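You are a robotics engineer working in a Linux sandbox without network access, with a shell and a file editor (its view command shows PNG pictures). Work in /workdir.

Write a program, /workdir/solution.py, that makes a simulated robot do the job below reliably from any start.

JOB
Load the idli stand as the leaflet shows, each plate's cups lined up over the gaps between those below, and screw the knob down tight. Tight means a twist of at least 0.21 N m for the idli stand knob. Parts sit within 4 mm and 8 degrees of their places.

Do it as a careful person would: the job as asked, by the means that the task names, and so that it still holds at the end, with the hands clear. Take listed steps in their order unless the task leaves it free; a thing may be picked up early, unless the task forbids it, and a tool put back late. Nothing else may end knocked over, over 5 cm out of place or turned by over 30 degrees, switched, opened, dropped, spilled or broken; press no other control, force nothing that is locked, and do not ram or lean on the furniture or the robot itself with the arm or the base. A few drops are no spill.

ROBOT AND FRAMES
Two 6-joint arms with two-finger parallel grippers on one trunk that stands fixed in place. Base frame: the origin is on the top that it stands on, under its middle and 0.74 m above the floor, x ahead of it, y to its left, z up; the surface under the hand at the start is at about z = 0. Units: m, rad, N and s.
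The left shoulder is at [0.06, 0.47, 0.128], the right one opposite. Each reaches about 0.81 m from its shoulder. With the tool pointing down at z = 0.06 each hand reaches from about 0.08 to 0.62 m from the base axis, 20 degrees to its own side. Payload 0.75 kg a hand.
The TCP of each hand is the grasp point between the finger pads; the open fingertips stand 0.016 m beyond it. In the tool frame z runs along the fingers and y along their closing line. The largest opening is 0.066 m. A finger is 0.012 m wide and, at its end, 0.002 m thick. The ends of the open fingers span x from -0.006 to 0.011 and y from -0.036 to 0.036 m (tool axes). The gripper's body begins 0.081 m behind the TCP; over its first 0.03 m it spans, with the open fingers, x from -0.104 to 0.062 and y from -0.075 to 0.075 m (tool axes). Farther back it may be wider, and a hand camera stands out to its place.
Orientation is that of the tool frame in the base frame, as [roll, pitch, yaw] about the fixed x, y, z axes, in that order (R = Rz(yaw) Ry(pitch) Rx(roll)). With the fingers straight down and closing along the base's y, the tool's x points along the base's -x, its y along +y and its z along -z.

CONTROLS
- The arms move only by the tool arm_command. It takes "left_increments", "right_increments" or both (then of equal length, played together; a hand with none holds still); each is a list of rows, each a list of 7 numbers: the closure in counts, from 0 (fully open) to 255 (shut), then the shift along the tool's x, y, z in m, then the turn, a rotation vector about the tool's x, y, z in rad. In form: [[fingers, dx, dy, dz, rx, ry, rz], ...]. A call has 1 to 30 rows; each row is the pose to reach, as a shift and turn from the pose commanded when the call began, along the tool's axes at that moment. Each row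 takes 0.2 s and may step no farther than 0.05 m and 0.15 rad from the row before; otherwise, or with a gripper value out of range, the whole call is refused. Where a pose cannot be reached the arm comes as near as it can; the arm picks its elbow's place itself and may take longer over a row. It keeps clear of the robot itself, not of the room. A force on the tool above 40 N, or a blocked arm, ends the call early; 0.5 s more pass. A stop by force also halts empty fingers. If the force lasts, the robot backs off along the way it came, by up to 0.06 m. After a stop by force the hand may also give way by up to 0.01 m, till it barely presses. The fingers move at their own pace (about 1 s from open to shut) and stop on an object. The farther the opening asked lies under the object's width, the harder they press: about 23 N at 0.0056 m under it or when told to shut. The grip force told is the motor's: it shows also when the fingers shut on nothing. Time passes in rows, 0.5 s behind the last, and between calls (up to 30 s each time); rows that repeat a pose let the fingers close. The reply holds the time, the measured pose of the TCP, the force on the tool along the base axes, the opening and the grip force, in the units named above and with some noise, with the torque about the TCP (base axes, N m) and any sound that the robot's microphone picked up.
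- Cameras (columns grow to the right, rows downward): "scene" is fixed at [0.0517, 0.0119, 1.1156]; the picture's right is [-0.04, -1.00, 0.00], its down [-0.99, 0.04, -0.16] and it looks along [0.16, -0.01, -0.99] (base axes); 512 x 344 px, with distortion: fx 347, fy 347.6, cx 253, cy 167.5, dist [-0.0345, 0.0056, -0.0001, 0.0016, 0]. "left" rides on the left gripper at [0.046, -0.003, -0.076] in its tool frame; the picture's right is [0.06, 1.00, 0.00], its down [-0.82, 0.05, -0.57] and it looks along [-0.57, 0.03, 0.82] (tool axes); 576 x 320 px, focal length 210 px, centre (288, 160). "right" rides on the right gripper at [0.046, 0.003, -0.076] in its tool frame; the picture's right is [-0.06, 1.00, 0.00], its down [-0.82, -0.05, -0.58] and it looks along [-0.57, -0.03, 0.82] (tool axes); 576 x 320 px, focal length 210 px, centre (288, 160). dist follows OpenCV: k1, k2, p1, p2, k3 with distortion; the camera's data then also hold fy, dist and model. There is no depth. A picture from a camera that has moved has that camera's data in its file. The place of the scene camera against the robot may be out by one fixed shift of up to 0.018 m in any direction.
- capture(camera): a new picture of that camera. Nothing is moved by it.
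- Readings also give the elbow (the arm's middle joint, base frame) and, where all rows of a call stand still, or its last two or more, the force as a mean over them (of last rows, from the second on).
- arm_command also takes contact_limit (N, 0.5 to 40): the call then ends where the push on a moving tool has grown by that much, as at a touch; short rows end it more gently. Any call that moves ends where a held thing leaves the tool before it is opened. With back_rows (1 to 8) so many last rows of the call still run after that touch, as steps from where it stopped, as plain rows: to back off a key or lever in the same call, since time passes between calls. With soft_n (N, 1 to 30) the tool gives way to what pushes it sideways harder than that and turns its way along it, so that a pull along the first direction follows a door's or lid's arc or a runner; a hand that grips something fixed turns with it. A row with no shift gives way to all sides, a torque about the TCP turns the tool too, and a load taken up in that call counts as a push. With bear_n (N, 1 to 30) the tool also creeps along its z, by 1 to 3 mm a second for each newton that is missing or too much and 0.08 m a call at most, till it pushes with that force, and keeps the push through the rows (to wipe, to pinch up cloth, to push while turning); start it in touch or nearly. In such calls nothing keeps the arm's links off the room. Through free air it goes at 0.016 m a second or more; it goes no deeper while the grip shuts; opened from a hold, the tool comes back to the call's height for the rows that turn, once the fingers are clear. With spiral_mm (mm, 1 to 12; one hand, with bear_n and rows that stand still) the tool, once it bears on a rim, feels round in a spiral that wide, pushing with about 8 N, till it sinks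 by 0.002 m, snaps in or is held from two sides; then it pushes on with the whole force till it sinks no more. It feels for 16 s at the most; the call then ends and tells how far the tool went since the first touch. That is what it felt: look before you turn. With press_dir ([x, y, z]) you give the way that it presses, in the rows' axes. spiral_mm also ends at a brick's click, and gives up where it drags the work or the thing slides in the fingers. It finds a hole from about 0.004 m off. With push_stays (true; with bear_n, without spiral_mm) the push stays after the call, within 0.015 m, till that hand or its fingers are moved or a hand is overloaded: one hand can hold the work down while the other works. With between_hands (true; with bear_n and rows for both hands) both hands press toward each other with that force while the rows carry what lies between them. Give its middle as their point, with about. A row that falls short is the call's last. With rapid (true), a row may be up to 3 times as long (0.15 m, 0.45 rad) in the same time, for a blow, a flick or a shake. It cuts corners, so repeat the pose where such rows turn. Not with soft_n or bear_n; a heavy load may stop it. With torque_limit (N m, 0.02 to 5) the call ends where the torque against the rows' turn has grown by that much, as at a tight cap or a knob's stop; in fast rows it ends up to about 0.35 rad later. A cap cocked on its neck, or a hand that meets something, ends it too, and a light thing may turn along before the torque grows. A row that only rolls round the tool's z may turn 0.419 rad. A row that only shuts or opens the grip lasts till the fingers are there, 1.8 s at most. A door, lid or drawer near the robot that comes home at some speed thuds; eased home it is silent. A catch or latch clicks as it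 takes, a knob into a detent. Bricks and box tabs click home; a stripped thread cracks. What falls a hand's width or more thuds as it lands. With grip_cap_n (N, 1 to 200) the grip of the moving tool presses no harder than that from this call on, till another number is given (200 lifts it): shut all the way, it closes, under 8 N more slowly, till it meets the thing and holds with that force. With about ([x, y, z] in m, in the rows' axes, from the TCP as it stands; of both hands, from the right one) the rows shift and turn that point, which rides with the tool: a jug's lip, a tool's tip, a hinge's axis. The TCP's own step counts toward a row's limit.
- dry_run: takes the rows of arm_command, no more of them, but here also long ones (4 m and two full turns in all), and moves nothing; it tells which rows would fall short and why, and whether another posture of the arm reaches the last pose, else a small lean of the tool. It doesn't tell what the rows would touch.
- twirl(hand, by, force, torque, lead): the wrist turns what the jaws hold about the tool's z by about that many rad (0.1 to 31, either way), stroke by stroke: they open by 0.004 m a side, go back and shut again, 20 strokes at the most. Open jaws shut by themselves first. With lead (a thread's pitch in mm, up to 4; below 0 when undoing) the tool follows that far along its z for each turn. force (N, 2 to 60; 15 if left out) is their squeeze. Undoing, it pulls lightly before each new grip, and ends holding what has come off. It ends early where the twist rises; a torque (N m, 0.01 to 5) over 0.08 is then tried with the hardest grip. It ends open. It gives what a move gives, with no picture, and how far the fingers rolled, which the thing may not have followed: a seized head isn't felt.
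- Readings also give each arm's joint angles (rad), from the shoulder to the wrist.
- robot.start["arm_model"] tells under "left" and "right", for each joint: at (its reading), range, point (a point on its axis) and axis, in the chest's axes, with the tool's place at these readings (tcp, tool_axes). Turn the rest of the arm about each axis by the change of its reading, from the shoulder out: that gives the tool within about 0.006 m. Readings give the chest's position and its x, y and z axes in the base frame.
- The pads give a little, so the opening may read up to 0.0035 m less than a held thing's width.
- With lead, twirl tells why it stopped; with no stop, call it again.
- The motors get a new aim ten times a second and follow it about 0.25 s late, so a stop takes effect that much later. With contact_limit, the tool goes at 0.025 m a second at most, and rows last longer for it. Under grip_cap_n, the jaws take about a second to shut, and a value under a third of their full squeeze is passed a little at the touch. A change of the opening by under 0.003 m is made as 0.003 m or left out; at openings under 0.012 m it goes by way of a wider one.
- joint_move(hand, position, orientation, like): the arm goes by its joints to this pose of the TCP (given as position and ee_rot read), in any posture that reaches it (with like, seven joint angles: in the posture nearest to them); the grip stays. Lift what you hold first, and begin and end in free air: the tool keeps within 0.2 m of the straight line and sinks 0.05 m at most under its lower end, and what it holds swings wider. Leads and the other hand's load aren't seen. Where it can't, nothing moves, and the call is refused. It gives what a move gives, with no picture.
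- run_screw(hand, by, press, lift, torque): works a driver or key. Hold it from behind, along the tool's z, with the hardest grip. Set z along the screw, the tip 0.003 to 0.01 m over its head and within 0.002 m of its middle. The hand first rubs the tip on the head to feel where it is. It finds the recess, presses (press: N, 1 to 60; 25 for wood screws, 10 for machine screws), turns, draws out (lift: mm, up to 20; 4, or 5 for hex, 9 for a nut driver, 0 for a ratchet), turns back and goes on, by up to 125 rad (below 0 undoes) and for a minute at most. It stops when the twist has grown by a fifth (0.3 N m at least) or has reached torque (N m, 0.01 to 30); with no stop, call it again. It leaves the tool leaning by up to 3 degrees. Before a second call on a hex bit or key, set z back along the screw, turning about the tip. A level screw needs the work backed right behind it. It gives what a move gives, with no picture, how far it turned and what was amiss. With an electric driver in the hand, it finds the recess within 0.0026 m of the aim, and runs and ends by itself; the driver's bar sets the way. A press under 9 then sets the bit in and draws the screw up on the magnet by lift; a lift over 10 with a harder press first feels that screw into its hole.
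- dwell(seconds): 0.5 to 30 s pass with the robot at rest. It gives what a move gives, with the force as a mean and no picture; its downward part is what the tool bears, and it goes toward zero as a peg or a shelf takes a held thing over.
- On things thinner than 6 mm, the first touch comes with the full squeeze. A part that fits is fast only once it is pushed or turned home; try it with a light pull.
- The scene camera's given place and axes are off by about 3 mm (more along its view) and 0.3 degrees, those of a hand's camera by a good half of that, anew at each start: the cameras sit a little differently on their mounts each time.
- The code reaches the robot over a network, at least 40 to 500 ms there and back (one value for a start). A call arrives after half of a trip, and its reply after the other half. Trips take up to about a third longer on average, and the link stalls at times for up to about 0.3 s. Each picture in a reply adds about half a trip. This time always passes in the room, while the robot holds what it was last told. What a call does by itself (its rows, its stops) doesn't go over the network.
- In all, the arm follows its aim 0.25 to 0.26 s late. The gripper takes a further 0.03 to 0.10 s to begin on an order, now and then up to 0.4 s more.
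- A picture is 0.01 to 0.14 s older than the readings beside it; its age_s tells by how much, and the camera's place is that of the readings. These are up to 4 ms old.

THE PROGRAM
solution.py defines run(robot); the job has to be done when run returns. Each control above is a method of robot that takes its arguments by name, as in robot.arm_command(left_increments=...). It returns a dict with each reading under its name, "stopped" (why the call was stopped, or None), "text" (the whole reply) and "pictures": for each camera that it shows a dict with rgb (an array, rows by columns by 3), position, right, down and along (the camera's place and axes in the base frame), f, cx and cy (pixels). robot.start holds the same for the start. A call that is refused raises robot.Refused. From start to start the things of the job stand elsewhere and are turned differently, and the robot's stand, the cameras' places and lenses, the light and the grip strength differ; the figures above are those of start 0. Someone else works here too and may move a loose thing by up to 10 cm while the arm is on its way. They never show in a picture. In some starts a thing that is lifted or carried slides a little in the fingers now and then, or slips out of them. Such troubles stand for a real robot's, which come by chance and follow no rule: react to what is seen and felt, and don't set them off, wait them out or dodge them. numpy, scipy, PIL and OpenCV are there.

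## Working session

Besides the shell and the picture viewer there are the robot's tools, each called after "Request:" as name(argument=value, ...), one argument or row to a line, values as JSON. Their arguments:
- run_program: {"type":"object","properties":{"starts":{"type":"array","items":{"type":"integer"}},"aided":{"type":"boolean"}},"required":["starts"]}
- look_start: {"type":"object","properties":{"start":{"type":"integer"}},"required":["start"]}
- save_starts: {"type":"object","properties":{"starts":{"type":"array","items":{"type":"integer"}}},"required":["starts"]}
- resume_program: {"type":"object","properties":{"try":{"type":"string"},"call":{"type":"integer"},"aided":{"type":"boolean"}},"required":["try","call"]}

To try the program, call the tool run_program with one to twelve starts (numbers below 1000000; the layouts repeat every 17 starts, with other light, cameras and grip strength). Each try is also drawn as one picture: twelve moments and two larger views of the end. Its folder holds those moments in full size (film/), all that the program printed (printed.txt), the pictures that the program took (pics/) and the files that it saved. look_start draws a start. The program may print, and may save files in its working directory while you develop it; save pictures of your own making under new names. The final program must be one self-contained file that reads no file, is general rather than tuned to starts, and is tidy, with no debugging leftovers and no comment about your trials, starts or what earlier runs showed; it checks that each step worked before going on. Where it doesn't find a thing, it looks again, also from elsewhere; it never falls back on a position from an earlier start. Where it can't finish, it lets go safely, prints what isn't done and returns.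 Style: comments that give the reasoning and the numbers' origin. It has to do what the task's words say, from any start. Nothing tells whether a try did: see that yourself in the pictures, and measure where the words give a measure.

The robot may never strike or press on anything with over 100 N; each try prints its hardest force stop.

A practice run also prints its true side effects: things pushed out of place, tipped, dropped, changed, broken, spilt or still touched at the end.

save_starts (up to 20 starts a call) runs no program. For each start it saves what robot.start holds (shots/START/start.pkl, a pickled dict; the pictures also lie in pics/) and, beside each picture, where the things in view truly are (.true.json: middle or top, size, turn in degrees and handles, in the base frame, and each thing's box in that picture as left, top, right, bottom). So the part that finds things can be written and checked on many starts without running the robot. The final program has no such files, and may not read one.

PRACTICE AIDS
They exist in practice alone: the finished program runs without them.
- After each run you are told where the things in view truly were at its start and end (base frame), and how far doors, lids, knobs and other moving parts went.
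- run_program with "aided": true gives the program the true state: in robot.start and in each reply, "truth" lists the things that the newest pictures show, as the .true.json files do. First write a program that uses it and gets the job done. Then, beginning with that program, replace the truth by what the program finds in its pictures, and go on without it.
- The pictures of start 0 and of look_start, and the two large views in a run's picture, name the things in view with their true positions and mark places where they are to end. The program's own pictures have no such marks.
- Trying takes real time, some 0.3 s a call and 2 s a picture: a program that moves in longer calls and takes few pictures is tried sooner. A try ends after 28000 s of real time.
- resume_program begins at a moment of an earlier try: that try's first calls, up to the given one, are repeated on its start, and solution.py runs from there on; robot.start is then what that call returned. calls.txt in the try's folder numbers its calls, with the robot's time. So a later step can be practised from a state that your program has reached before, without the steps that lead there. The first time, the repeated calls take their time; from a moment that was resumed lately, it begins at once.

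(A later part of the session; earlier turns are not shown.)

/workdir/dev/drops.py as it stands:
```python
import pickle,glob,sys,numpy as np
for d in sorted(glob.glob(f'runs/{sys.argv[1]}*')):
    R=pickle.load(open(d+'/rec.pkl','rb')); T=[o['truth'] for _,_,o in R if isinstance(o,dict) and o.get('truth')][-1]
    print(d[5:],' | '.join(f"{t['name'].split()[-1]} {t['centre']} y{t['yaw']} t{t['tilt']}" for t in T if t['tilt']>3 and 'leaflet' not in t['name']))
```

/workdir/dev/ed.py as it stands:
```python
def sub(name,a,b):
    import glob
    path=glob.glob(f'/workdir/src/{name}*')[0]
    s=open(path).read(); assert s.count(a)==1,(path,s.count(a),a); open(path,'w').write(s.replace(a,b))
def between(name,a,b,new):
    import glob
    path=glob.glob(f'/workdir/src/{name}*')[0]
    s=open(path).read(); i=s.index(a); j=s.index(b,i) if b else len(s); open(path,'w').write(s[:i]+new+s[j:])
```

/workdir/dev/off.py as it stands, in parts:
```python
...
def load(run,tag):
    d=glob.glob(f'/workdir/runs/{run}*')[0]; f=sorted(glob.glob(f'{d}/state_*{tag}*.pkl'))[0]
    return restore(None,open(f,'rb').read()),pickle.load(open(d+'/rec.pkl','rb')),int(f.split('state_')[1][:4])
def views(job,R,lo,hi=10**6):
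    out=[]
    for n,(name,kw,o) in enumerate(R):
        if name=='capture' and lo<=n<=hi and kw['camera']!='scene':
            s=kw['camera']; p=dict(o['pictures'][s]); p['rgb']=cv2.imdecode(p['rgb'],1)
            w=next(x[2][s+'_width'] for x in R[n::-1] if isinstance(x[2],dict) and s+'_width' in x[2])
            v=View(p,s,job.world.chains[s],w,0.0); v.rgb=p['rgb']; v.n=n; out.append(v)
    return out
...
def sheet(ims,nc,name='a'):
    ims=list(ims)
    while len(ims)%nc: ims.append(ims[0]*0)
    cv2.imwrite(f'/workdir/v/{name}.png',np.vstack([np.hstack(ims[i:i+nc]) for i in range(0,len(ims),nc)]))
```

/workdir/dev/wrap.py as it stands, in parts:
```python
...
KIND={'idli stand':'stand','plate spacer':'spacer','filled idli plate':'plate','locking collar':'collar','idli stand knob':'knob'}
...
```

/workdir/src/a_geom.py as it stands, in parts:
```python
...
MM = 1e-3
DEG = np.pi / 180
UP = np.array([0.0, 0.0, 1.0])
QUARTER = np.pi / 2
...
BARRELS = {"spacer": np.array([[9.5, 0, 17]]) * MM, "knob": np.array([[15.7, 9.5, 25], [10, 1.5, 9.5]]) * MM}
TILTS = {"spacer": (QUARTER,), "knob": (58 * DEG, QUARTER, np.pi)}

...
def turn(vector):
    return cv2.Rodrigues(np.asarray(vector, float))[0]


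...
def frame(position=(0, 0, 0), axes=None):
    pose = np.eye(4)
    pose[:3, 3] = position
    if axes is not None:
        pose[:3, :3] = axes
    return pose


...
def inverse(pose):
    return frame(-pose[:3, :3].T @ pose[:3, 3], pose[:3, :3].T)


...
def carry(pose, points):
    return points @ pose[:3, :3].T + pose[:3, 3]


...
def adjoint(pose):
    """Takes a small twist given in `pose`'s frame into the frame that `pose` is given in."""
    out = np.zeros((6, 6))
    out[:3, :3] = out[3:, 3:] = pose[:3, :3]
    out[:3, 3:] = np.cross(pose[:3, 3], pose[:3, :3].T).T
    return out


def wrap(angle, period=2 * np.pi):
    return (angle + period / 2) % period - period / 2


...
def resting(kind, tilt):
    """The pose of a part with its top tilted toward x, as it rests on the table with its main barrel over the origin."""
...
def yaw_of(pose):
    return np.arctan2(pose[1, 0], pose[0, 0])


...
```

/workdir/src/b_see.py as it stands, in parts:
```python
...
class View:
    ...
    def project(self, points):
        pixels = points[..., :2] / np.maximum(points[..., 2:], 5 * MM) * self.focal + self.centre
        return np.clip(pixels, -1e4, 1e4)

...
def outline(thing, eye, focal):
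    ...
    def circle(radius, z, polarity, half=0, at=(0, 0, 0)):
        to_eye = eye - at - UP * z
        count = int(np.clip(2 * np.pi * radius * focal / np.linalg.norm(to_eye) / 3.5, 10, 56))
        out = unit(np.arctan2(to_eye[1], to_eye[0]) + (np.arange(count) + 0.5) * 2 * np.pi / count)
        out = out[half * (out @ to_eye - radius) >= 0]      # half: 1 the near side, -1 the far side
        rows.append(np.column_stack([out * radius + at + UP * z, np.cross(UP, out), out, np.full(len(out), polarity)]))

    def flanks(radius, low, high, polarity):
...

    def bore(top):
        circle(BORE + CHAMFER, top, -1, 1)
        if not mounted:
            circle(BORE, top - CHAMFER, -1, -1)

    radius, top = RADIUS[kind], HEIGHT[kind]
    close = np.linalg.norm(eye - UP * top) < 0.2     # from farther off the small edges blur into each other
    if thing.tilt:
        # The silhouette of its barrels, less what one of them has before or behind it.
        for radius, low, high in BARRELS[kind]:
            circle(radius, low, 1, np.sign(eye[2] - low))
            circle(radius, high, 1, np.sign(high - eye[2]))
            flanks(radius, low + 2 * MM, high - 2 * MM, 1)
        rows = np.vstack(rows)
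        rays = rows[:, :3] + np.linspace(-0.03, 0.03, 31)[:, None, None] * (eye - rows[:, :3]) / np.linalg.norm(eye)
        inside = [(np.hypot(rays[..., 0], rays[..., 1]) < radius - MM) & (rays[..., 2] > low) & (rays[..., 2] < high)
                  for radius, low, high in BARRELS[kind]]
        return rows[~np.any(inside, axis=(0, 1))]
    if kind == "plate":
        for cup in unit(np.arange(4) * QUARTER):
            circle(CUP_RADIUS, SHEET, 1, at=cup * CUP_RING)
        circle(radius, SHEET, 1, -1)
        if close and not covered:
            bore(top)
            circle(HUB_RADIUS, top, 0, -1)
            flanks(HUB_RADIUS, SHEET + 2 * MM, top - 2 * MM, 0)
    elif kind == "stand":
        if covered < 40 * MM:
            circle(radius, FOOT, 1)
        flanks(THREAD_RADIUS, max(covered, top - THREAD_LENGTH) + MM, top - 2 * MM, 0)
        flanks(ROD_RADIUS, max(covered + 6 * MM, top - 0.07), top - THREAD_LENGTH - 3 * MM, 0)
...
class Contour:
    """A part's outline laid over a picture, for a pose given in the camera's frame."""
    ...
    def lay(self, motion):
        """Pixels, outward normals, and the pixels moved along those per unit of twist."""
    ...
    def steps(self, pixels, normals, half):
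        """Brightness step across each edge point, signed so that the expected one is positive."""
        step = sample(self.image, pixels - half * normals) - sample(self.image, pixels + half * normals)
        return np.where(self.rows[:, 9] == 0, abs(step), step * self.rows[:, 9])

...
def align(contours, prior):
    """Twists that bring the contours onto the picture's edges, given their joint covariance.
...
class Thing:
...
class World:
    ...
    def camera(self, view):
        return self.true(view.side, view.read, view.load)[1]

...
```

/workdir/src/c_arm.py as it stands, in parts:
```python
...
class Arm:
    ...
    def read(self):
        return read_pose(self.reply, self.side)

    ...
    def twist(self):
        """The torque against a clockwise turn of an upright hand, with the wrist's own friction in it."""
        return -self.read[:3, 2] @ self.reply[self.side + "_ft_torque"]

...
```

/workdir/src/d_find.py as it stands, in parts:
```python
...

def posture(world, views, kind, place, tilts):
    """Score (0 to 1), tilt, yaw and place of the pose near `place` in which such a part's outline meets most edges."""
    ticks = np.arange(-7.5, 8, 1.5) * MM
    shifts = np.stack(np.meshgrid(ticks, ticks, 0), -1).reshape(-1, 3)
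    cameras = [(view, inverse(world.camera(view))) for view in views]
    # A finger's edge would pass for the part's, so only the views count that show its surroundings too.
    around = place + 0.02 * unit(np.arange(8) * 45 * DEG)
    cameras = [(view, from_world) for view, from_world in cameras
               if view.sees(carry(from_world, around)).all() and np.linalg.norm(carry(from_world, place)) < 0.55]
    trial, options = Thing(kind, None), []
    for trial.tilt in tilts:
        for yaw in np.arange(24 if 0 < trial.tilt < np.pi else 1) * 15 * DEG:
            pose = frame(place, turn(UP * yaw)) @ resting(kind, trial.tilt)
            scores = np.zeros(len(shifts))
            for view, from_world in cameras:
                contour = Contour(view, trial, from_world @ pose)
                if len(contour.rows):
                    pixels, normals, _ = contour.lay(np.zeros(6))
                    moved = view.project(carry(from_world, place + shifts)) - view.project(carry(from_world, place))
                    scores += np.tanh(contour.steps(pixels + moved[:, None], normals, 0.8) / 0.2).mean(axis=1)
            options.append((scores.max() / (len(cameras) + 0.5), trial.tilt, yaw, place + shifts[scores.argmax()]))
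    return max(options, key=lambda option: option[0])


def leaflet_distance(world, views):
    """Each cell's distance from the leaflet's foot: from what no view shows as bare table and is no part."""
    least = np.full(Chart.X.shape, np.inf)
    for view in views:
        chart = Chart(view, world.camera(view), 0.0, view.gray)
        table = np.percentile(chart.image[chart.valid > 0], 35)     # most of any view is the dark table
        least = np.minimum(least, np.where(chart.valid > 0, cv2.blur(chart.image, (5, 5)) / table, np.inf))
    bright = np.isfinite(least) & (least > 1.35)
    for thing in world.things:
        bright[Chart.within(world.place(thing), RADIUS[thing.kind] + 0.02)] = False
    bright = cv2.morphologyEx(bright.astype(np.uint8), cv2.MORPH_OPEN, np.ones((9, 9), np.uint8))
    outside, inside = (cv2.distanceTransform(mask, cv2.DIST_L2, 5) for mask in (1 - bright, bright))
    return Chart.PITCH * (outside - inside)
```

Request:
run_program(
  starts=[46,47,48,49,50,51,52,53,54,55,56,57],
  aided=true,
)

```text
start 46: the program ran to its end; ended at 546 s after 241 calls; force stops 0; side effects: none; picture: runs/027_start46/film.png
truly, at the start (base frame, m): idli stand middle [0.32, -0.059, 0.081], turned -89.0 degrees; plate spacer middle [0.15, -0.059, 0.009], turned -93.0 degrees; filled idli plate middle [0.382, 0.145, 0.014], turned -82.0 degrees; plate spacer middle [0.392, -0.424, 0.009], turned -46.0 degrees; filled idli plate middle [0.4, -0.245, 0.014], turned -104.0 degrees; plate spacer middle [0.268, -0.191, 0.009], turned -157.0 degrees; filled idli plate middle [0.207, 0.312, 0.014], turned -80.0 degrees; plate spacer middle [0.151, -0.117, 0.009], turned -168.0 degrees; filled idli plate middle [0.273, -0.426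, 0.014], turned -91.0 degrees; locking collar middle [0.231, 0.099, 0.005], turned -111.0 degrees; idli stand knob middle [0.184, -0.003, 0.013], turned -83.0 degrees; idli stand leaflet middle [0.609, -0.06, 0.133], turned -90.0 degrees
truly, at the end (base frame, m): idli stand middle [0.32, -0.059, 0.081], turned -89.0 degrees; plate spacer middle [0.193, -0.109, 0.009], turned -94.0 degrees; filled idli plate middle [0.382, 0.145, 0.014], turned -82.0 degrees; plate spacer middle [0.409, -0.418, 0.009], turned -56.0 degrees; filled idli plate middle [0.4, -0.245, 0.014], turned -104.0 degrees; plate spacer middle [0.303, -0.24, 0.009], turned -94.0 degrees; filled idli plate middle [0.207, 0.312, 0.014], turned -80.0 degrees; plate spacer middle [0.153, -0.117, 0.009], turned -166.0 degrees; filled idli plate middle [0.273, -0.426, 0.014], turned -91.0 degrees; locking collar middle [0.231, 0.099, 0.005], turned -111.0 degrees; idli stand knob middle [0.178, -0.025, 0.015], turned -17.0 degrees
calls 241 t 545.7 level 0 tight False

start 47: the program ran to its end; ended at 574 s after 253 calls; force stops 0; side effects: none; picture: runs/027_start47/film.png
truly, at the start (base frame, m): idli stand middle [0.31, -0.01, 0.081], turned -90.0 degrees; plate spacer middle [0.417, -0.017, 0.009], turned -180.0 degrees; filled idli plate middle [0.378, 0.181, 0.014], turned 0.0 degrees; plate spacer middle [0.09, 0.087, 0.009], turned 164.0 degrees; filled idli plate middle [0.377, -0.173, 0.014], turned -91.0 degrees; plate spacer middle [0.043, 0.207, 0.009], turned 7.0 degrees; filled idli plate middle [0.256, 0.423, 0.014], turned 20.0 degrees; plate spacer middle [0.227, 0.153, 0.009], turned 88.0 degrees; filled idli plate middle [0.38, -0.39,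 0.014], turned -62.0 degrees; locking collar middle [0.226, -0.139, 0.005], turned 101.0 degrees; idli stand knob middle [0.137, -0.019, 0.013], turned -114.0 degrees; idli stand leaflet middle [0.612, 0.013, 0.133], turned -89.0 degrees
truly, at the end (base frame, m): idli stand middle [0.31, -0.01, 0.081], turned -90.0 degrees; plate spacer middle [0.371, -0.083, 0.009], turned -80.0 degrees; filled idli plate middle [0.378, 0.181, 0.014], turned 0.0 degrees; plate spacer middle [0.085, 0.092, 0.009], turned 168.0 degrees; filled idli plate middle [0.377, -0.174, 0.014], turned -91.0 degrees; plate spacer middle [0.129, 0.136, 0.009], turned -12.0 degrees; filled idli plate middle [0.256, 0.423, 0.014], turned 20.0 degrees; plate spacer middle [0.189, 0.141, 0.009], turned -166.0 degrees; filled idli plate middle [0.38, -0.39, 0.014], turned -62.0 degrees; locking collar middle [0.226, -0.139, 0.005], turned 101.0 degrees; idli stand knob middle [0.081, -0.069, 0.013], turned 25.0 degrees
calls 253 t 573.5 level 0 tight False

start 48: the program ran to its end; ended at 682 s after 261 calls; force stops 0; side effects: none; picture: runs/027_start48/film.png
truly, at the start (base frame, m): idli stand middle [0.346, 0.045, 0.081], turned -84.0 degrees; plate spacer middle [0.202, 0.057, 0.009], turned -74.0 degrees; filled idli plate middle [0.369, 0.217, 0.014], turned -94.0 degrees; plate spacer middle [0.137, 0.095, 0.009], turned 14.0 degrees; filled idli plate middle [0.376, -0.137, 0.014], turned -85.0 degrees; plate spacer middle [0.104, -0.063, 0.009], turned 106.0 degrees; filled idli plate middle [0.271, 0.438, 0.014], turned -129.0 degrees; plate spacer middle [0.186, -0.098, 0.009], turned 27.0 degrees; filled idli plate middle [0.145, -0.273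, 0.014], turned 35.0 degrees; locking collar middle [0.242, 0.257, 0.005], turned 125.0 degrees; idli stand knob middle [0.145, 0.022, 0.013], turned -110.0 degrees; idli stand leaflet middle [0.615, 0.022, 0.133], turned -90.0 degrees
truly, at the end (base frame, m): idli stand middle [0.346, 0.045, 0.081], turned -84.0 degrees; plate spacer middle [0.2, 0.06, 0.009], turned -90.0 degrees; filled idli plate middle [0.369, 0.217, 0.014], turned -94.0 degrees; plate spacer middle [0.138, 0.1, 0.009], turned 9.0 degrees; filled idli plate middle [0.376, -0.137, 0.014], turned -85.0 degrees; plate spacer middle [0.101, -0.068, 0.009], turned 94.0 degrees; filled idli plate middle [0.271, 0.438, 0.014], turned -129.0 degrees; plate spacer middle [0.164, -0.091, 0.009], turned 86.0 degrees; filled idli plate middle [0.145, -0.273, 0.014], turned 35.0 degrees; locking collar middle [0.242, 0.257, 0.005], turned 125.0 degrees; idli stand knob middle [0.159, -0.016, 0.015], turned -44.0 degrees
calls 261 t 681.9 level 0 tight False

start 49: the program ran to its end; ended at 534 s after 242 calls; force stops 0; side effects: none; picture: runs/027_start49/film.png
truly, at the start (base frame, m): idli stand middle [0.312, -0.001, 0.081], turned -95.0 degrees; plate spacer middle [0.21, -0.113, 0.009], turned -107.0 degrees; filled idli plate middle [0.405, 0.192, 0.014], turned -88.0 degrees; plate spacer middle [0.075, -0.107, 0.009], turned -106.0 degrees; filled idli plate middle [0.398, -0.222, 0.014], turned -92.0 degrees; plate spacer middle [0.274, 0.097, 0.009], turned -67.0 degrees; filled idli plate middle [0.23, 0.3, 0.014], turned -38.0 degrees; plate spacer middle [0.227, -0.297, 0.009], turned 179.0 degrees; filled idli plate middle [0.257, -0.45, 0.014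], turned 104.0 degrees; locking collar middle [0.463, 0.055, 0.005], turned 8.0 degrees; idli stand knob middle [0.206, 0.036, 0.013], turned -111.0 degrees; idli stand leaflet middle [0.612, 0.009, 0.133], turned -89.0 degrees
truly, at the end (base frame, m): idli stand middle [0.312, -0.001, 0.081], turned -95.0 degrees; plate spacer middle [0.16, -0.131, 0.009], turned -72.0 degrees; filled idli plate middle [0.405, 0.192, 0.014], turned -88.0 degrees; plate spacer middle [0.074, -0.109, 0.009], turned -105.0 degrees; filled idli plate middle [0.398, -0.222, 0.014], turned -92.0 degrees; plate spacer middle [0.341, 0.082, 0.009], turned -81.0 degrees; filled idli plate middle [0.23, 0.3, 0.014], turned -38.0 degrees; plate spacer middle [0.226, -0.297, 0.009], turned 180.0 degrees; filled idli plate middle [0.257, -0.45, 0.014], turned 104.0 degrees; locking collar middle [0.463, 0.055, 0.005], turned 8.0 degrees; idli stand knob middle [0.206, 0.037, 0.013], turned -116.0 degrees
calls 242 t 533.8 level 0 tight False

start 50: the program ran to its end; ended at 491 s after 228 calls; force stops 0; side effects: none; picture: runs/027_start50/film.png
truly, at the start (base frame, m): idli stand middle [0.322, -0.003, 0.081], turned -99.0 degrees; plate spacer middle [0.242, 0.121, 0.009], turned 31.0 degrees; filled idli plate middle [0.4, 0.189, 0.014], turned -87.0 degrees; plate spacer middle [0.2, 0.18, 0.009], turned 110.0 degrees; filled idli plate middle [0.382, -0.206, 0.014], turned -106.0 degrees; plate spacer middle [0.445, -0.053, 0.009], turned 11.0 degrees; filled idli plate middle [0.22, 0.333, 0.014], turned -67.0 degrees; plate spacer middle [0.183, 0.092, 0.009], turned -110.0 degrees; filled idli plate middle [0.173, -0.296, 0.014], turned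 -98.0 degrees; locking collar middle [0.154, -0.057, 0.005], turned 0.0 degrees; idli stand knob middle [0.205, -0.143, 0.013], turned -94.0 degrees; idli stand leaflet middle [0.609, -0.01, 0.133], turned -90.0 degrees
truly, at the end (base frame, m): idli stand middle [0.322, -0.003, 0.081], turned -99.0 degrees; plate spacer middle [0.244, 0.122, 0.009], turned 30.0 degrees; filled idli plate middle [0.4, 0.189, 0.014], turned -87.0 degrees; plate spacer middle [0.205, 0.18, 0.009], turned 140.0 degrees; filled idli plate middle [0.382, -0.206, 0.014], turned -106.0 degrees; plate spacer middle [0.445, -0.053, 0.009], turned -10.0 degrees; filled idli plate middle [0.22, 0.333, 0.014], turned -67.0 degrees; plate spacer middle [0.185, 0.084, 0.009], turned -95.0 degrees; filled idli plate middle [0.173, -0.296, 0.014], turned -98.0 degrees; locking collar middle [0.154, -0.057, 0.005], turned 0.0 degrees; idli stand knob middle [0.197, -0.197, 0.013], turned 57.0 degrees
calls 228 t 491.3 level 0 tight False

start 51: the program ran to its end; ended at 488 s after 233 calls; force stops 0; side effects: none; picture: runs/027_start51/film.png
truly, at the start (base frame, m): idli stand middle [0.309, 0.042, 0.081], turned -92.0 degrees; plate spacer middle [0.467, 0.034, 0.009], turned 110.0 degrees; filled idli plate middle [0.359, 0.229, 0.014], turned -92.0 degrees; plate spacer middle [0.161, 0.188, 0.009], turned 74.0 degrees; filled idli plate middle [0.379, -0.136, 0.014], turned -8.0 degrees; plate spacer middle [0.237, 0.14, 0.009], turned 112.0 degrees; filled idli plate middle [0.363, 0.477, 0.014], turned -77.0 degrees; plate spacer middle [0.22, -0.12, 0.009], turned -22.0 degrees; filled idli plate middle [0.149, -0.296, 0.014], turned 160.0 degrees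; locking collar middle [0.41, 0.097, 0.005], turned 117.0 degrees; idli stand knob middle [0.142, 0.049, 0.013], turned -66.0 degrees; idli stand leaflet middle [0.61, 0.047, 0.133], turned -91.0 degrees
truly, at the end (base frame, m): idli stand middle [0.309, 0.042, 0.081], turned -92.0 degrees; plate spacer middle [0.459, 0.043, 0.009], turned 112.0 degrees; filled idli plate middle [0.359, 0.229, 0.014], turned -92.0 degrees; plate spacer middle [0.14, 0.203, 0.009], turned 166.0 degrees; filled idli plate middle [0.379, -0.136, 0.014], turned -8.0 degrees; plate spacer middle [0.24, 0.175, 0.009], turned 177.0 degrees; filled idli plate middle [0.363, 0.477, 0.014], turned -77.0 degrees; plate spacer middle [0.223, -0.119, 0.009], turned -28.0 degrees; filled idli plate middle [0.149, -0.296, 0.014], turned 160.0 degrees; locking collar middle [0.41, 0.097, 0.005], turned 117.0 degrees; idli stand knob middle [0.032, 0.063, 0.013], turned -27.0 degrees
calls 233 t 488.4 level 0 tight False

start 52: the program ran to its end; ended at 605 s after 265 calls; force stops 0; side effects: none; picture: runs/027_start52/film.png
truly, at the start (base frame, m): idli stand middle [0.3, -0.008, 0.081], turned 86.0 degrees; plate spacer middle [0.083, 0.046, 0.009], turned 63.0 degrees; filled idli plate middle [0.4, 0.175, 0.014], turned -82.0 degrees; plate spacer middle [0.42, 0.051, 0.009], turned -44.0 degrees; filled idli plate middle [0.391, -0.19, 0.014], turned -95.0 degrees; plate spacer middle [0.184, 0.069, 0.009], turned 136.0 degrees; filled idli plate middle [0.329, 0.359, 0.014], turned -64.0 degrees; plate spacer middle [0.249, -0.183, 0.009], turned -116.0 degrees; filled idli plate middle [0.322, -0.392, 0.014], turned -92.0 degrees; idli stand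 knob middle [0.197, -0.009, 0.013], turned -118.0 degrees; idli stand leaflet middle [0.615, 0.086, 0.133], turned -91.0 degrees
truly, at the end (base frame, m): idli stand middle [0.3, -0.008, 0.081], turned 86.0 degrees; plate spacer middle [-0.004, 0.125, 0.009], turned -1.0 degrees; filled idli plate middle [0.4, 0.175, 0.014], turned -82.0 degrees; plate spacer middle [0.448, 0.075, 0.009], turned -63.0 degrees; filled idli plate middle [0.391, -0.19, 0.014], turned -95.0 degrees; plate spacer middle [0.19, 0.07, 0.009], turned 141.0 degrees; filled idli plate middle [0.329, 0.359, 0.014], turned -64.0 degrees; plate spacer middle [0.27, -0.132, 0.009], turned 146.0 degrees; filled idli plate middle [0.322, -0.392, 0.014], turned -92.0 degrees; locking collar middle [0.251, 0.168, 0.005], turned 126.0 degrees; idli stand knob middle [0.195, -0.046, 0.015], turned 179.0 degrees
calls 265 t 605.2 level 0 tight False

start 53: the program ran to its end; ended at 510 s after 239 calls; force stops 0; side effects: none; picture: runs/027_start53/film.png
truly, at the start (base frame, m): idli stand middle [0.31, -0.01, 0.081], turned -90.0 degrees; plate spacer middle [0.199, 0.023, 0.009], turned 95.0 degrees; filled idli plate middle [0.381, 0.185, 0.014], turned -105.0 degrees; plate spacer middle [0.265, -0.096, 0.009], turned 121.0 degrees; filled idli plate middle [0.37, -0.219, 0.014], turned -99.0 degrees; plate spacer middle [0.113, 0.024, 0.009], turned 18.0 degrees; filled idli plate middle [0.267, 0.433, 0.014], turned 161.0 degrees; plate spacer middle [0.208, -0.189, 0.009], turned 169.0 degrees; filled idli plate middle [0.292, -0.442, 0.014], turned 8.0 degrees; locking collar middle [0.221, 0.086, 0.005], turned 85.0 degrees; idli stand knob middle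 [0.174, -0.052, 0.013], turned -86.0 degrees; idli stand leaflet middle [0.609, -0.01, 0.133], turned -90.0 degrees
truly, at the end (base frame, m): idli stand middle [0.31, -0.01, 0.081], turned -90.0 degrees; plate spacer middle [0.199, 0.023, 0.009], turned 97.0 degrees; filled idli plate middle [0.381, 0.185, 0.014], turned -105.0 degrees; plate spacer middle [0.288, -0.157, 0.009], turned -71.0 degrees; filled idli plate middle [0.37, -0.219, 0.014], turned -99.0 degrees; plate spacer middle [0.139, 0.012, 0.009], turned 110.0 degrees; filled idli plate middle [0.267, 0.433, 0.014], turned 161.0 degrees; plate spacer middle [0.21, -0.19, 0.009], turned -178.0 degrees; filled idli plate middle [0.292, -0.442, 0.014], turned 8.0 degrees; locking collar middle [0.221, 0.086, 0.005], turned 85.0 degrees; idli stand knob middle [0.207, -0.098, 0.013], turned 151.0 degrees
calls 239 t 510.2 level 0 tight False

start 54: the program ran to its end; ended at 541 s after 231 calls; force stops 0; side effects: none; picture: runs/027_start54/film.png
truly, at the start (base frame, m): idli stand middle [0.26, -0.068, 0.081], turned -90.0 degrees; filled idli plate middle [0.353, 0.103, 0.014], turned -93.0 degrees; plate spacer middle [0.081, -0.009, 0.009], turned 179.0 degrees; filled idli plate middle [0.349, -0.269, 0.014], turned -97.0 degrees; plate spacer middle [0.133, -0.021, 0.009], turned 76.0 degrees; filled idli plate middle [0.3, 0.324, 0.014], turned -58.0 degrees; filled idli plate middle [0.271, -0.512, 0.014], turned -11.0 degrees; locking collar middle [0.108, -0.125, 0.005], turned 11.0 degrees; idli stand knob middle [0.214, -0.224, 0.013], turned -79.0 degrees; idli stand leaflet middle [0.568, -0.072, 0.133], turned -90.0 degrees
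truly, at the end (base frame, m): idli stand middle [0.26, -0.068, 0.081], turned -90.0 degrees; filled idli plate middle [0.353, 0.103, 0.014], turned -93.0 degrees; plate spacer middle [0.097, -0.114, 0.009], turned 136.0 degrees; filled idli plate middle [0.349, -0.269, 0.014], turned -97.0 degrees; plate spacer middle [0.19, -0.099, 0.009], turned 34.0 degrees; filled idli plate middle [0.3, 0.324, 0.014], turned -58.0 degrees; plate spacer middle [0.117, -0.369, 0.009], turned 39.0 degrees; filled idli plate middle [0.255, -0.575, 0.014], turned -13.0 degrees; locking collar middle [0.121, -0.124, 0.005], turned -16.0 degrees; idli stand knob middle [0.219, -0.384, 0.013], turned 69.0 degrees
calls 231 t 540.7 level 0 tight False

start 55: the program ran to its end; ended at 583 s after 240 calls; force stops 0; side effects: none; picture: runs/027_start55/film.png
truly, at the start (base frame, m): idli stand middle [0.337, 0.048, 0.081], turned -83.0 degrees; plate spacer middle [0.279, 0.143, 0.009], turned -172.0 degrees; filled idli plate middle [0.409, 0.222, 0.014], turned -85.0 degrees; plate spacer middle [0.167, 0.067, 0.009], turned -154.0 degrees; filled idli plate middle [0.393, -0.159, 0.014], turned -96.0 degrees; plate spacer middle [0.209, -0.07, 0.009], turned -58.0 degrees; filled idli plate middle [0.334, 0.437, 0.014], turned 91.0 degrees; plate spacer middle [0.116, 0.014, 0.009], turned -19.0 degrees; filled idli plate middle [0.31, -0.397, 0.014], turned 100.0 degrees; locking collar middle [0.12, 0.109, 0.005], turned -17.0 degrees; idli stand knob middle [0.175, -0.011, 0.013], turned -71.0 degrees; idli stand leaflet middle [0.616, 0.034, 0.133], turned -91.0 degrees
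truly, at the end (base frame, m): idli stand middle [0.337, 0.048, 0.081], turned -83.0 degrees; plate spacer middle [0.18, 0.216, 0.009], turned -83.0 degrees; filled idli plate middle [0.409, 0.222, 0.014], turned -85.0 degrees; plate spacer middle [0.168, 0.069, 0.009], turned -151.0 degrees; filled idli plate middle [0.393, -0.159, 0.014], turned -96.0 degrees; plate spacer middle [0.209, -0.071, 0.009], turned -58.0 degrees; filled idli plate middle [0.334, 0.437, 0.014], turned 91.0 degrees; plate spacer middle [0.236, 0.091, 0.009], turned 134.0 degrees; filled idli plate middle [0.31, -0.397, 0.014], turned 100.0 degrees; locking collar middle [0.12, 0.109, 0.005], turned -17.0 degrees; idli stand knob middle [0.201, -0.046, 0.019], turned 154.0 degrees
calls 240 t 583.2 level 0 tight False

start 56: the program ran to its end; ended at 332 s after 129 calls; force stops 0; side effects: none; picture: runs/027_start56/film.png
truly, at the start (base frame, m): idli stand middle [0.248, 0.034, 0.081], turned -93.0 degrees; plate spacer middle [0.37, 0.045, 0.009], turned -161.0 degrees; filled idli plate middle [0.358, 0.27, 0.014], turned -98.0 degrees; plate spacer middle [0.144, 0.05, 0.009], turned -139.0 degrees; filled idli plate middle [0.34, -0.154, 0.014], turned -104.0 degrees; plate spacer middle [0.405, 0.12, 0.009], turned -44.0 degrees; filled idli plate middle [0.189, 0.308, 0.014], turned -95.0 degrees; plate spacer middle [0.109, -0.25, 0.009], turned 115.0 degrees; filled idli plate middle [0.234, -0.321, 0.014], turned -93.0 degrees; locking collar middle [0.122, 0.156, 0.005], turned -118.0 degrees; idli stand knob middle [0.141, -0.018, 0.013], turned -73.0 degrees; idli stand leaflet middle [0.568, 0.015, 0.133], turned -89.0 degrees
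truly, at the end (base frame, m): idli stand middle [0.274, 0.098, 0.081], turned -91.0 degrees; plate spacer middle [0.37, 0.045, 0.009], turned -161.0 degrees; filled idli plate middle [0.358, 0.27, 0.014], turned -98.0 degrees; plate spacer middle [0.144, 0.05, 0.009], turned -139.0 degrees; filled idli plate middle [0.34, -0.154, 0.014], turned -104.0 degrees; plate spacer middle [0.405, 0.12, 0.009], turned -44.0 degrees; filled idli plate middle [0.189, 0.308, 0.014], turned -95.0 degrees; plate spacer middle [0.109, -0.25, 0.009], turned 115.0 degrees; filled idli plate middle [0.234, -0.321, 0.014], turned -93.0 degrees; locking collar middle [0.122, 0.156, 0.005], turned -118.0 degrees; idli stand knob middle [0.141, -0.018, 0.013], turned -73.0 degrees
calls 129 t 331.7 level 0 tight False

start 57: the program ran to its end; ended at 502 s after 234 calls; force stops 0; side effects: none; picture: runs/027_start57/film.png
truly, at the start (base frame, m): idli stand middle [0.307, -0.005, 0.081], turned 171.0 degrees; plate spacer middle [0.466, 0.03, 0.009], turned -60.0 degrees; filled idli plate middle [0.411, 0.192, 0.014], turned -83.0 degrees; plate spacer middle [0.184, -0.21, 0.009], turned -168.0 degrees; filled idli plate middle [0.384, -0.192, 0.014], turned -105.0 degrees; plate spacer middle [0.171, 0.01, 0.009], turned -74.0 degrees; filled idli plate middle [0.332, 0.413, 0.014], turned 10.0 degrees; plate spacer middle [0.162, -0.254, 0.009], turned 143.0 degrees; filled idli plate middle [0.27, -0.437, 0.014], turned 116.0 degrees; locking collar middle [0.191, -0.094, 0.005], turned 34.0 degrees; idli stand knob middle [0.142, -0.04, 0.013], turned 97.0 degrees; idli stand leaflet middle [0.616, -0.022, 0.133], turned -90.0 degrees
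truly, at the end (base frame, m): idli stand middle [0.307, -0.005, 0.081], turned 171.0 degrees; plate spacer middle [0.379, 0.044, 0.009], turned 1.0 degrees; filled idli plate middle [0.411, 0.192, 0.014], turned -83.0 degrees; plate spacer middle [0.186, -0.206, 0.009], turned -163.0 degrees; filled idli plate middle [0.384, -0.192, 0.014], turned -105.0 degrees; plate spacer middle [0.159, 0.02, 0.009], turned -78.0 degrees; filled idli plate middle [0.332, 0.413, 0.014], turned 10.0 degrees; plate spacer middle [0.174, -0.246, 0.009], turned 155.0 degrees; filled idli plate middle [0.27, -0.437, 0.014], turned 116.0 degrees; locking collar middle [0.191, -0.094, 0.005], turned 34.0 degrees; idli stand knob middle [0.166, -0.048, 0.015], turned 75.0 degrees
calls 234 t 501.8 level 0 tight False
```

```bash
cd /workdir && grep -h MISHAP runs/027*/trace.txt | sed 's/^\[[0-9 ]*\] //' | sort | uniq -c | sort -rn; python dev/drops.py 027; cat > dev/close.py <<'E'
exec(open('/workdir/dev/off.py').read())
def cases():
    out=[]
    for run in sorted(glob.glob('/workdir/runs/027*')):
        job,R,n0=load(run.split('/')[-1],'end'); log=pickle.load(open(run+'/close.pkl','rb')); G={}
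        for n,t in log: G.setdefault(tuple(t['centre']),(t,[]))[1].extend(views(job,R,n,n))
        out+=[(run[-2:],job,t,V) for t,V in G.values()]
    return sorted(out,key=lambda c:(c[2]['name'],round(c[2]['tilt']/10)))
def crop(W,v,t,size=81,sc=2):
    u=v.project(carry(inverse(W.camera(v)),np.array([t['centre']])))[0]
    im=cv2.getRectSubPix(v.rgb,(size,size),tuple(map(float,u)))[:,:,::-1]
    return cv2.resize((255*(im/255.)**.7).astype(np.uint8),None,fx=sc,fy=sc,interpolation=cv2.INTER_CUBIC),u
E
cat > /tmp/c1.py <<'E'
exec(open('/workdir/dev/close.py').read())
ims=[]
for s,job,t,V in cases():
    if t['tilt']<3 and len(ims)%2: continue
    if t['tilt']>170 and 'spacer' in t['name']: continue
    row=[]
    for v in V:
        im,_=crop(job.world,v,t,65,2); im=np.ascontiguousarray(im[::-1,::-1]); cv2.putText(im,f"{s} {t['tilt']}",(2,12),0,.4,(0,255,255),1); row.append(im)
    ims+=row+[row[0]*0]*(3-len(row))
sheet(ims,12); print(len(ims)/3)
E
python /tmp/c1.py
```

```text
      5 MISHAP the stand is not where it was seen
      2 MISHAP the spacer is not where it was seen
      1 MISHAP the fingers did not get round the spacer
027_start46 spacer [0.409, -0.418, 0.009] y-56.0 t90 | spacer [0.303, -0.24, 0.009] y-94.0 t90 | knob [0.178, -0.025, 0.015] y-17.0 t89
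027_start47 spacer [0.371, -0.083, 0.009] y-80.0 t90 | spacer [0.129, 0.136, 0.009] y-12.0 t90 | spacer [0.189, 0.141, 0.009] y-166.0 t90 | knob [0.081, -0.069, 0.013] y25.0 t180
027_start48 spacer [0.164, -0.091, 0.009] y86.0 t90 | knob [0.159, -0.016, 0.015] y-44.0 t89
027_start49 spacer [0.16, -0.131, 0.009] y-72.0 t90
027_start50 knob [0.197, -0.197, 0.013] y57.0 t180
027_start51 spacer [0.14, 0.203, 0.009] y166.0 t90 | spacer [0.24, 0.175, 0.009] y177.0 t90 | knob [0.032, 0.063, 0.013] y-27.0 t180
027_start52 spacer [-0.004, 0.125, 0.009] y-1.0 t90 | spacer [0.448, 0.075, 0.009] y-63.0 t180 | spacer [0.27, -0.132, 0.009] y146.0 t90 | knob [0.195, -0.046, 0.015] y179.0 t89
027_start53 spacer [0.288, -0.157, 0.009] y-71.0 t180 | spacer [0.139, 0.012, 0.009] y110.0 t180 | knob [0.207, -0.098, 0.013] y151.0 t180
027_start54 spacer [0.097, -0.114, 0.009] y136.0 t90 | spacer [0.19, -0.099, 0.009] y34.0 t90 | spacer [0.117, -0.369, 0.009] y39.0 t90 | knob [0.219, -0.384, 0.013] y69.0 t180
027_start55 spacer [0.18, 0.216, 0.009] y-83.0 t180 | spacer [0.236, 0.091, 0.009] y134.0 t180 | knob [0.201, -0.046, 0.019] y154.0 t138
027_start56 
027_start57 spacer [0.379, 0.044, 0.009] y1.0 t90 | knob [0.166, -0.048, 0.015] y75.0 t89
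25.0
```

View /workdir/v/a.png

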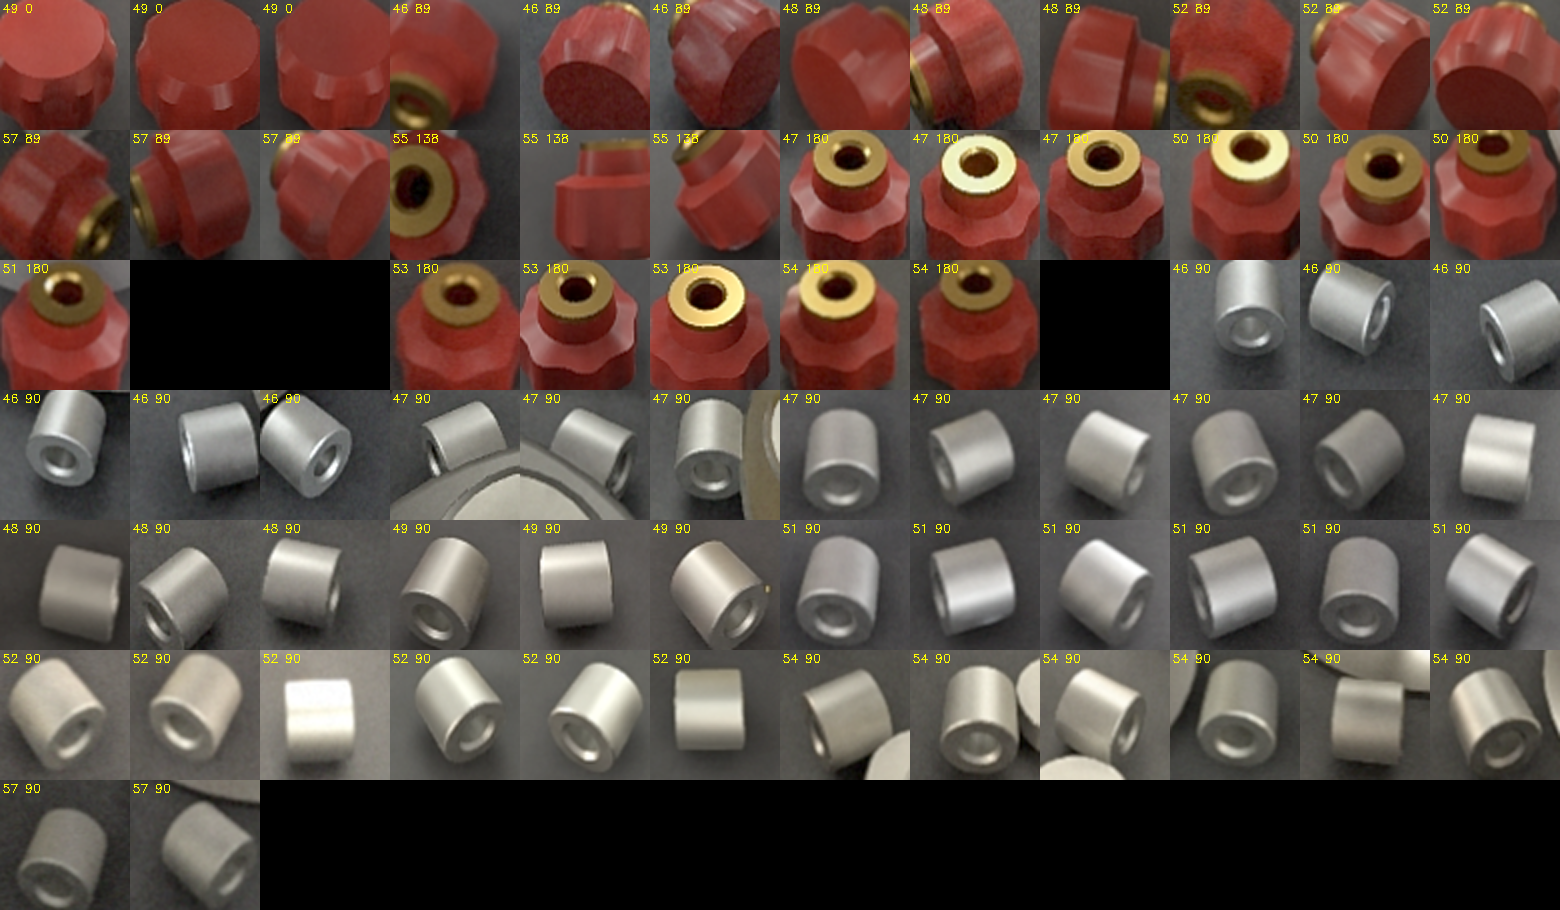

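```bash
cd /workdir && cat > /tmp/e3.py <<'E'
exec(open('/workdir/dev/ed.py').read())
between('b_','    if thing.tilt:','    if kind == "plate":\n        for cup','''    if thing.tilt:
        # The silhouette of its barrels, less what one of them has before or behind it.
        brass = kind == "knob" and eye[2] < 0     # the end of its neck faces the eye, and is not red
        for radius, low, high in BARRELS[kind]:
            if not (brass and low < 2 * MM):
                circle(radius, low, 1, np.sign(eye[2] - low))
            circle(radius, high, 1, np.sign(high - eye[2]))
            flanks(radius, low + 2 * MM, high - 2 * MM, 1)
        edges = np.vstack(rows)
        rays = edges[:, :3] + np.linspace(-0.03, 0.03, 31)[:, None, None] * (eye - edges[:, :3]) / np.linalg.norm(eye)
        inside = [(np.hypot(rays[..., 0], rays[..., 1]) < radius - MM) & (rays[..., 2] > low) & (rays[..., 2] < high)
                  for radius, low, high in BARRELS[kind]]
        rows[:] = [edges[~np.any(inside, axis=(0, 1))]]
        if brass:
            circle(9.5 * MM, 1.5 * MM, -1, 1)
    el''')
sub('b_','    el    if kind == "plate":','    elif kind == "plate":')
sub('a_','''"knob": (58 * DEG, QUARTER, np.pi)}''','''"knob": (58 * DEG, QUARTER, 138 * DEG, np.pi)}''')
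between('d_','def posture(','def leaflet_distance','''def posture(world, views, kind, place):
    """Score (0 to 1), tilt, yaw and place of the pose near `place` in which such a part fits these close views best."""
    trial, options = Thing(kind, None), []
    for trial.tilt in (0.0, *TILTS[kind]):
        for yaw in np.arange(24 if 0 < trial.tilt < np.pi else 1) * 15 * DEG:
            foot = frame(place, turn(UP * yaw))
            pose = foot @ resting(kind, trial.tilt)
            freedom = adjoint(inverse(pose) @ foot) * [4 * MM, 4 * MM, 0.3 * MM, 0.005, 0.005, 5 * DEG]
            scores, moves = [], []
            for view in views:
                contour = Contour(view, trial, inverse(world.camera(view)) @ pose)
                if len(contour.rows) >= 8:
                    motion = align([contour], freedom @ freedom.T)[0]
                    scores.append(np.tanh(contour.steps(*contour.lay(motion)[:2], 1 + contour.rough) / 0.1).mean())
                    moves.append(adjoint(inverse(foot) @ pose) @ motion)
            if scores:
                fitted = foot @ twist(np.mean(moves, axis=0))
                options.append((np.mean(scores), trial.tilt, yaw_of(fitted), fitted[:3, 3] * [1, 1, 0]))
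    return options


''')
E
python /tmp/e3.py; cat > /tmp/c2.py <<'E'
exec(open('/workdir/dev/close.py').read())
import time
def best(O):
    T={}
    for o in O:
        k=round(o[1]/DEG)
        if k not in T or o[0]>T[k][0]: T[k]=o
    return T
ims=[]
for s,job,t,V in cases():
    k=KIND[t['name']]; p=np.array(t['centre'])*[1,1,0]; t0=time.time(); out=[]
    for VV in [[v] for v in V]+[V[:2]]:
        T=best(posture(job.world,VV,k,p)); b=max(T.values(),key=lambda o:o[0])
        out.append(' '.join('%.2f'%o[0] for o in T.values())+' >%3d y%4d'%(b[1]/DEG,wrap(b[2],np.pi if k=='spacer' else 2*np.pi)/DEG if 0<b[1]<3 else 0))
        if t['tilt']>3 and len(VV)==1 and not(k=='spacer' and t['tilt']>170):
            v=VV[0]; th=Thing(k,None); th.tilt=b[1]; im,u=crop(job.world,v,t,85,1.5); im=np.ascontiguousarray(im)
            C=Contour(v,th,inverse(job.world.camera(v))@frame(b[3],turn(UP*b[2]))@resting(k,b[1]))
            for x in C.lay(np.zeros(6))[0]: cv2.circle(im,tuple(int(round(a)) for a in (x-u+42.5)*1.5-.5),1,(0,255,0),-1)
            ims.append(np.ascontiguousarray(im[::-1,::-1]))
    print(s,k,'t%3d y%4d |'%(t['tilt'],t['yaw']),' | '.join(out),'%.1fs'%(time.time()-t0))
sheet(ims,12)
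E
python /tmp/c2.py
```

```text
49 knob t  0 y-116 | 1.00 1.00 0.97 1.00 0.76 >138 y  75 | 1.00 1.00 1.00 1.00 0.69 >138 y -44 | 1.00 1.00 0.99 1.00 0.68 >138 y-104 | 1.00 0.97 0.92 0.90 0.73 >  0 y   0 3.2s
46 knob t 89 y -17 | 0.90 0.93 1.00 0.93 0.67 > 90 y-103 | 0.99 0.98 1.00 1.00 0.77 >138 y  89 | 0.87 0.81 0.97 0.88 0.79 > 90 y-113 | 0.95 0.88 1.00 0.90 0.72 > 90 y-103 3.0s
48 knob t 89 y -44 | 0.90 0.96 0.99 0.96 0.64 > 90 y  53 | 0.82 0.88 0.92 0.88 0.58 > 90 y  43 | 0.70 0.78 0.88 0.74 0.70 > 90 y  34 | 0.86 0.83 0.95 0.82 0.61 > 90 y  44 2.8s
52 knob t 89 y 179 | 0.89 0.92 0.99 0.92 0.78 > 90 y -92 | 0.84 0.82 0.99 0.84 0.82 > 90 y -88 | 0.96 0.97 1.00 1.00 0.72 >138 y 104 | 0.87 0.79 0.99 0.84 0.80 > 90 y -90 3.0s
57 knob t 89 y  75 | 0.87 0.86 0.93 0.88 0.76 > 90 y -14 | 0.78 0.87 0.94 0.87 0.54 > 90 y -15 | 0.88 0.84 0.99 0.89 0.81 > 90 y -11 | 0.83 0.77 0.94 0.80 0.65 > 90 y -15 3.1s
55 knob t138 y 154 | 0.98 0.98 0.97 1.00 0.65 >138 y -87 | 0.68 0.78 0.79 0.97 0.57 >138 y -81 | 0.93 0.92 0.90 0.93 0.42 >  0 y   0 | 0.83 0.82 0.84 0.98 0.61 >138 y -78 2.9s
47 knob t180 y  25 | 0.96 0.96 0.86 0.98 0.92 >138 y 100 | 0.66 0.77 0.63 0.68 0.90 >180 y   0 | 0.92 0.92 0.87 0.98 0.91 >138 y  40 | 0.81 0.85 0.74 0.73 0.91 >180 y   0 2.9s
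50 knob t180 y  57 | 0.75 0.81 0.76 0.80 0.85 >180 y   0 | 0.87 0.79 0.85 0.86 0.90 >180 y   0 | 0.97 0.97 0.92 0.99 0.84 >138 y -33 | 0.81 0.77 0.73 0.75 0.87 >180 y   0 3.3s
51 knob t180 y -27 | 0.92 0.82 0.82 0.96 0.92 >138 y-120 | 0.92 0.82 0.82 0.96 0.92 >138 y-120 1.3s
53 knob t180 y 151 | 0.96 0.96 0.89 0.98 0.91 >138 y -76 | 0.94 0.89 0.83 0.88 0.92 >  0 y   0 | 0.90 0.90 0.82 0.96 0.89 >138 y  22 | 0.95 0.82 0.86 0.81 0.92 >  0 y   0 3.0s
54 knob t180 y  69 | 0.92 0.92 0.85 0.97 0.87 >138 y 149 | 0.94 0.96 0.95 0.98 0.98 >180 y   0 | 0.93 0.92 0.90 0.84 0.92 >  0 y   0 2.1s
46 spacer t  0 y -94 | 0.76 0.66 >  0 y   0 | 0.78 0.44 >  0 y   0 | 0.90 0.62 >  0 y   0 | 0.77 0.53 >  0 y   0 0.7s
47 spacer t  0 y 168 | 0.79 0.62 >  0 y   0 | 0.79 0.58 >  0 y   0 | 0.83 0.50 >  0 y   0 | 0.79 0.56 >  0 y   0 0.7s
48 spacer t  0 y -90 | 0.81 0.47 >  0 y   0 | 0.81 0.62 >  0 y   0 | 0.77 0.58 >  0 y   0 | 0.81 0.48 >  0 y   0 0.7s
48 spacer t  0 y  94 | 0.79 0.45 >  0 y   0 | 0.79 0.59 >  0 y   0 | 0.82 0.52 >  0 y   0 | 0.79 0.47 >  0 y   0 0.7s
50 spacer t  0 y 140 | 0.80 0.57 >  0 y   0 | 0.83 0.60 >  0 y   0 | 0.86 0.52 >  0 y   0 | 0.81 0.50 >  0 y   0 0.7s
50 spacer t  0 y -10 | 0.82 0.48 >  0 y   0 | 0.75 0.53 >  0 y   0 | 0.80 0.57 >  0 y   0 | 0.79 0.38 >  0 y   0 0.7s
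51 spacer t  0 y -28 | 0.91 0.62 >  0 y   0 | 0.80 0.42 >  0 y   0 | 0.85 0.65 >  0 y   0 | 0.85 0.45 >  0 y   0 0.7s
52 spacer t  0 y 141 | 0.87 0.58 >  0 y   0 | 0.79 0.59 >  0 y   0 | 0.82 0.66 >  0 y   0 | 0.83 0.59 >  0 y   0 0.7s
55 spacer t  0 y -58 | 0.58 0.46 >  0 y   0 | 0.91 0.65 >  0 y   0 | 0.79 0.48 >  0 y   0 | 0.74 0.46 >  0 y   0 0.7s
56 spacer t  0 y-161 | 0.83 0.62 >  0 y   0 | 0.89 0.60 >  0 y   0 | 0.78 0.55 >  0 y   0 | 0.86 0.48 >  0 y   0 0.7s
57 spacer t  0 y -78 | 0.81 0.44 >  0 y   0 | 0.77 0.59 >  0 y   0 | 0.86 0.51 >  0 y   0 | 0.79 0.48 >  0 y   0 0.7s
46 spacer t 90 y -56 | 0.32 0.53 > 90 y  33 | 0.35 0.83 > 90 y  39 | 0.27 0.68 > 90 y  32 | 0.33 0.68 > 90 y  39 0.7s
46 spacer t 90 y -94 | 0.40 0.86 > 90 y  -3 | 0.44 0.94 > 90 y  -3 | 0.45 0.96 > 90 y  -5 | 0.42 0.90 > 90 y  -3 0.7s
47 spacer t 90 y -80 | 0.33 0.61 > 90 y   7 | 0.31 0.55 > 90 y  12 | 0.37 0.57 > 90 y  24 | 0.32 0.57 > 90 y  11 0.7s
47 spacer t 90 y -12 | 0.47 0.75 > 90 y  77 | 0.43 0.80 > 90 y  77 | 0.43 0.59 > 90 y  83 | 0.45 0.78 > 90 y  77 0.7s
47 spacer t 90 y-166 | 0.41 0.80 > 90 y -75 | 0.36 0.68 > 90 y -76 | 0.48 0.81 > 90 y -73 | 0.38 0.74 > 90 y -75 0.7s
48 spacer t 90 y  86 | 0.42 0.87 > 90 y  -3 | 0.40 0.66 > 90 y  -3 | 0.38 0.63 > 90 y  -1 | 0.41 0.76 > 90 y  -3 0.7s
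49 spacer t 90 y -72 | 0.29 0.57 > 90 y  19 | 0.44 0.69 > 90 y  18 | 0.33 0.79 > 90 y  18 | 0.37 0.62 > 90 y  17 0.8s
51 spacer t 90 y 166 | 0.51 0.81 > 90 y  75 | 0.44 0.86 > 90 y  75 | 0.39 0.59 > 90 y  84 | 0.48 0.83 > 90 y  75 0.7s
51 spacer t 90 y 177 | 0.42 0.80 > 90 y  85 | 0.49 0.78 > 90 y  87 | 0.51 0.44 >  0 y   0 | 0.45 0.79 > 90 y  87 0.7s
52 spacer t 90 y  -1 | 0.39 0.69 > 90 y  89 | 0.44 0.75 > 90 y  89 | 0.44 0.64 > 90 y -88 | 0.41 0.72 > 90 y  89 0.8s
52 spacer t 90 y 146 | 0.36 0.62 > 90 y  54 | 0.36 0.71 > 90 y  56 | 0.44 0.90 > 90 y  57 | 0.36 0.67 > 90 y  54 0.7s
54 spacer t 90 y 136 | 0.42 0.54 > 90 y  42 | 0.37 0.76 > 90 y  45 | 0.39 0.42 > 90 y  59 | 0.40 0.65 > 90 y  44 0.7s
54 spacer t 90 y  34 | 0.50 0.77 > 90 y -56 | 0.44 0.75 > 90 y -55 | 0.38 0.60 > 90 y -54 | 0.47 0.76 > 90 y -56 0.8s
57 spacer t 90 y   1 | 0.41 0.73 > 90 y -89 | 0.40 0.68 > 90 y -88 | 0.40 0.70 > 90 y -88 0.6s
52 spacer t180 y -63 | 0.81 0.64 >  0 y   0 | 0.80 0.56 >  0 y   0 | 0.83 0.57 >  0 y   0 | 0.81 0.54 >  0 y   0 0.8s
53 spacer t180 y -71 | 0.81 0.49 >  0 y   0 | 0.88 0.66 >  0 y   0 | 0.87 0.52 >  0 y   0 | 0.85 0.50 >  0 y   0 0.8s
53 spacer t180 y 110 | 0.85 0.47 >  0 y   0 | 0.76 0.60 >  0 y   0 | 0.88 0.54 >  0 y   0 | 0.81 0.44 >  0 y   0 0.8s
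55 spacer t180 y -83 | 0.82 0.60 >  0 y   0 | 0.80 0.60 >  0 y   0 | 0.81 0.54 >  0 y   0 | 0.81 0.53 >  0 y   0 0.8s
55 spacer t180 y 134 | 0.81 0.52 >  0 y   0 | 0.81 0.60 >  0 y   0 | 0.81 0.58 >  0 y   0 | 0.81 0.45 >  0 y   0 0.8s
```

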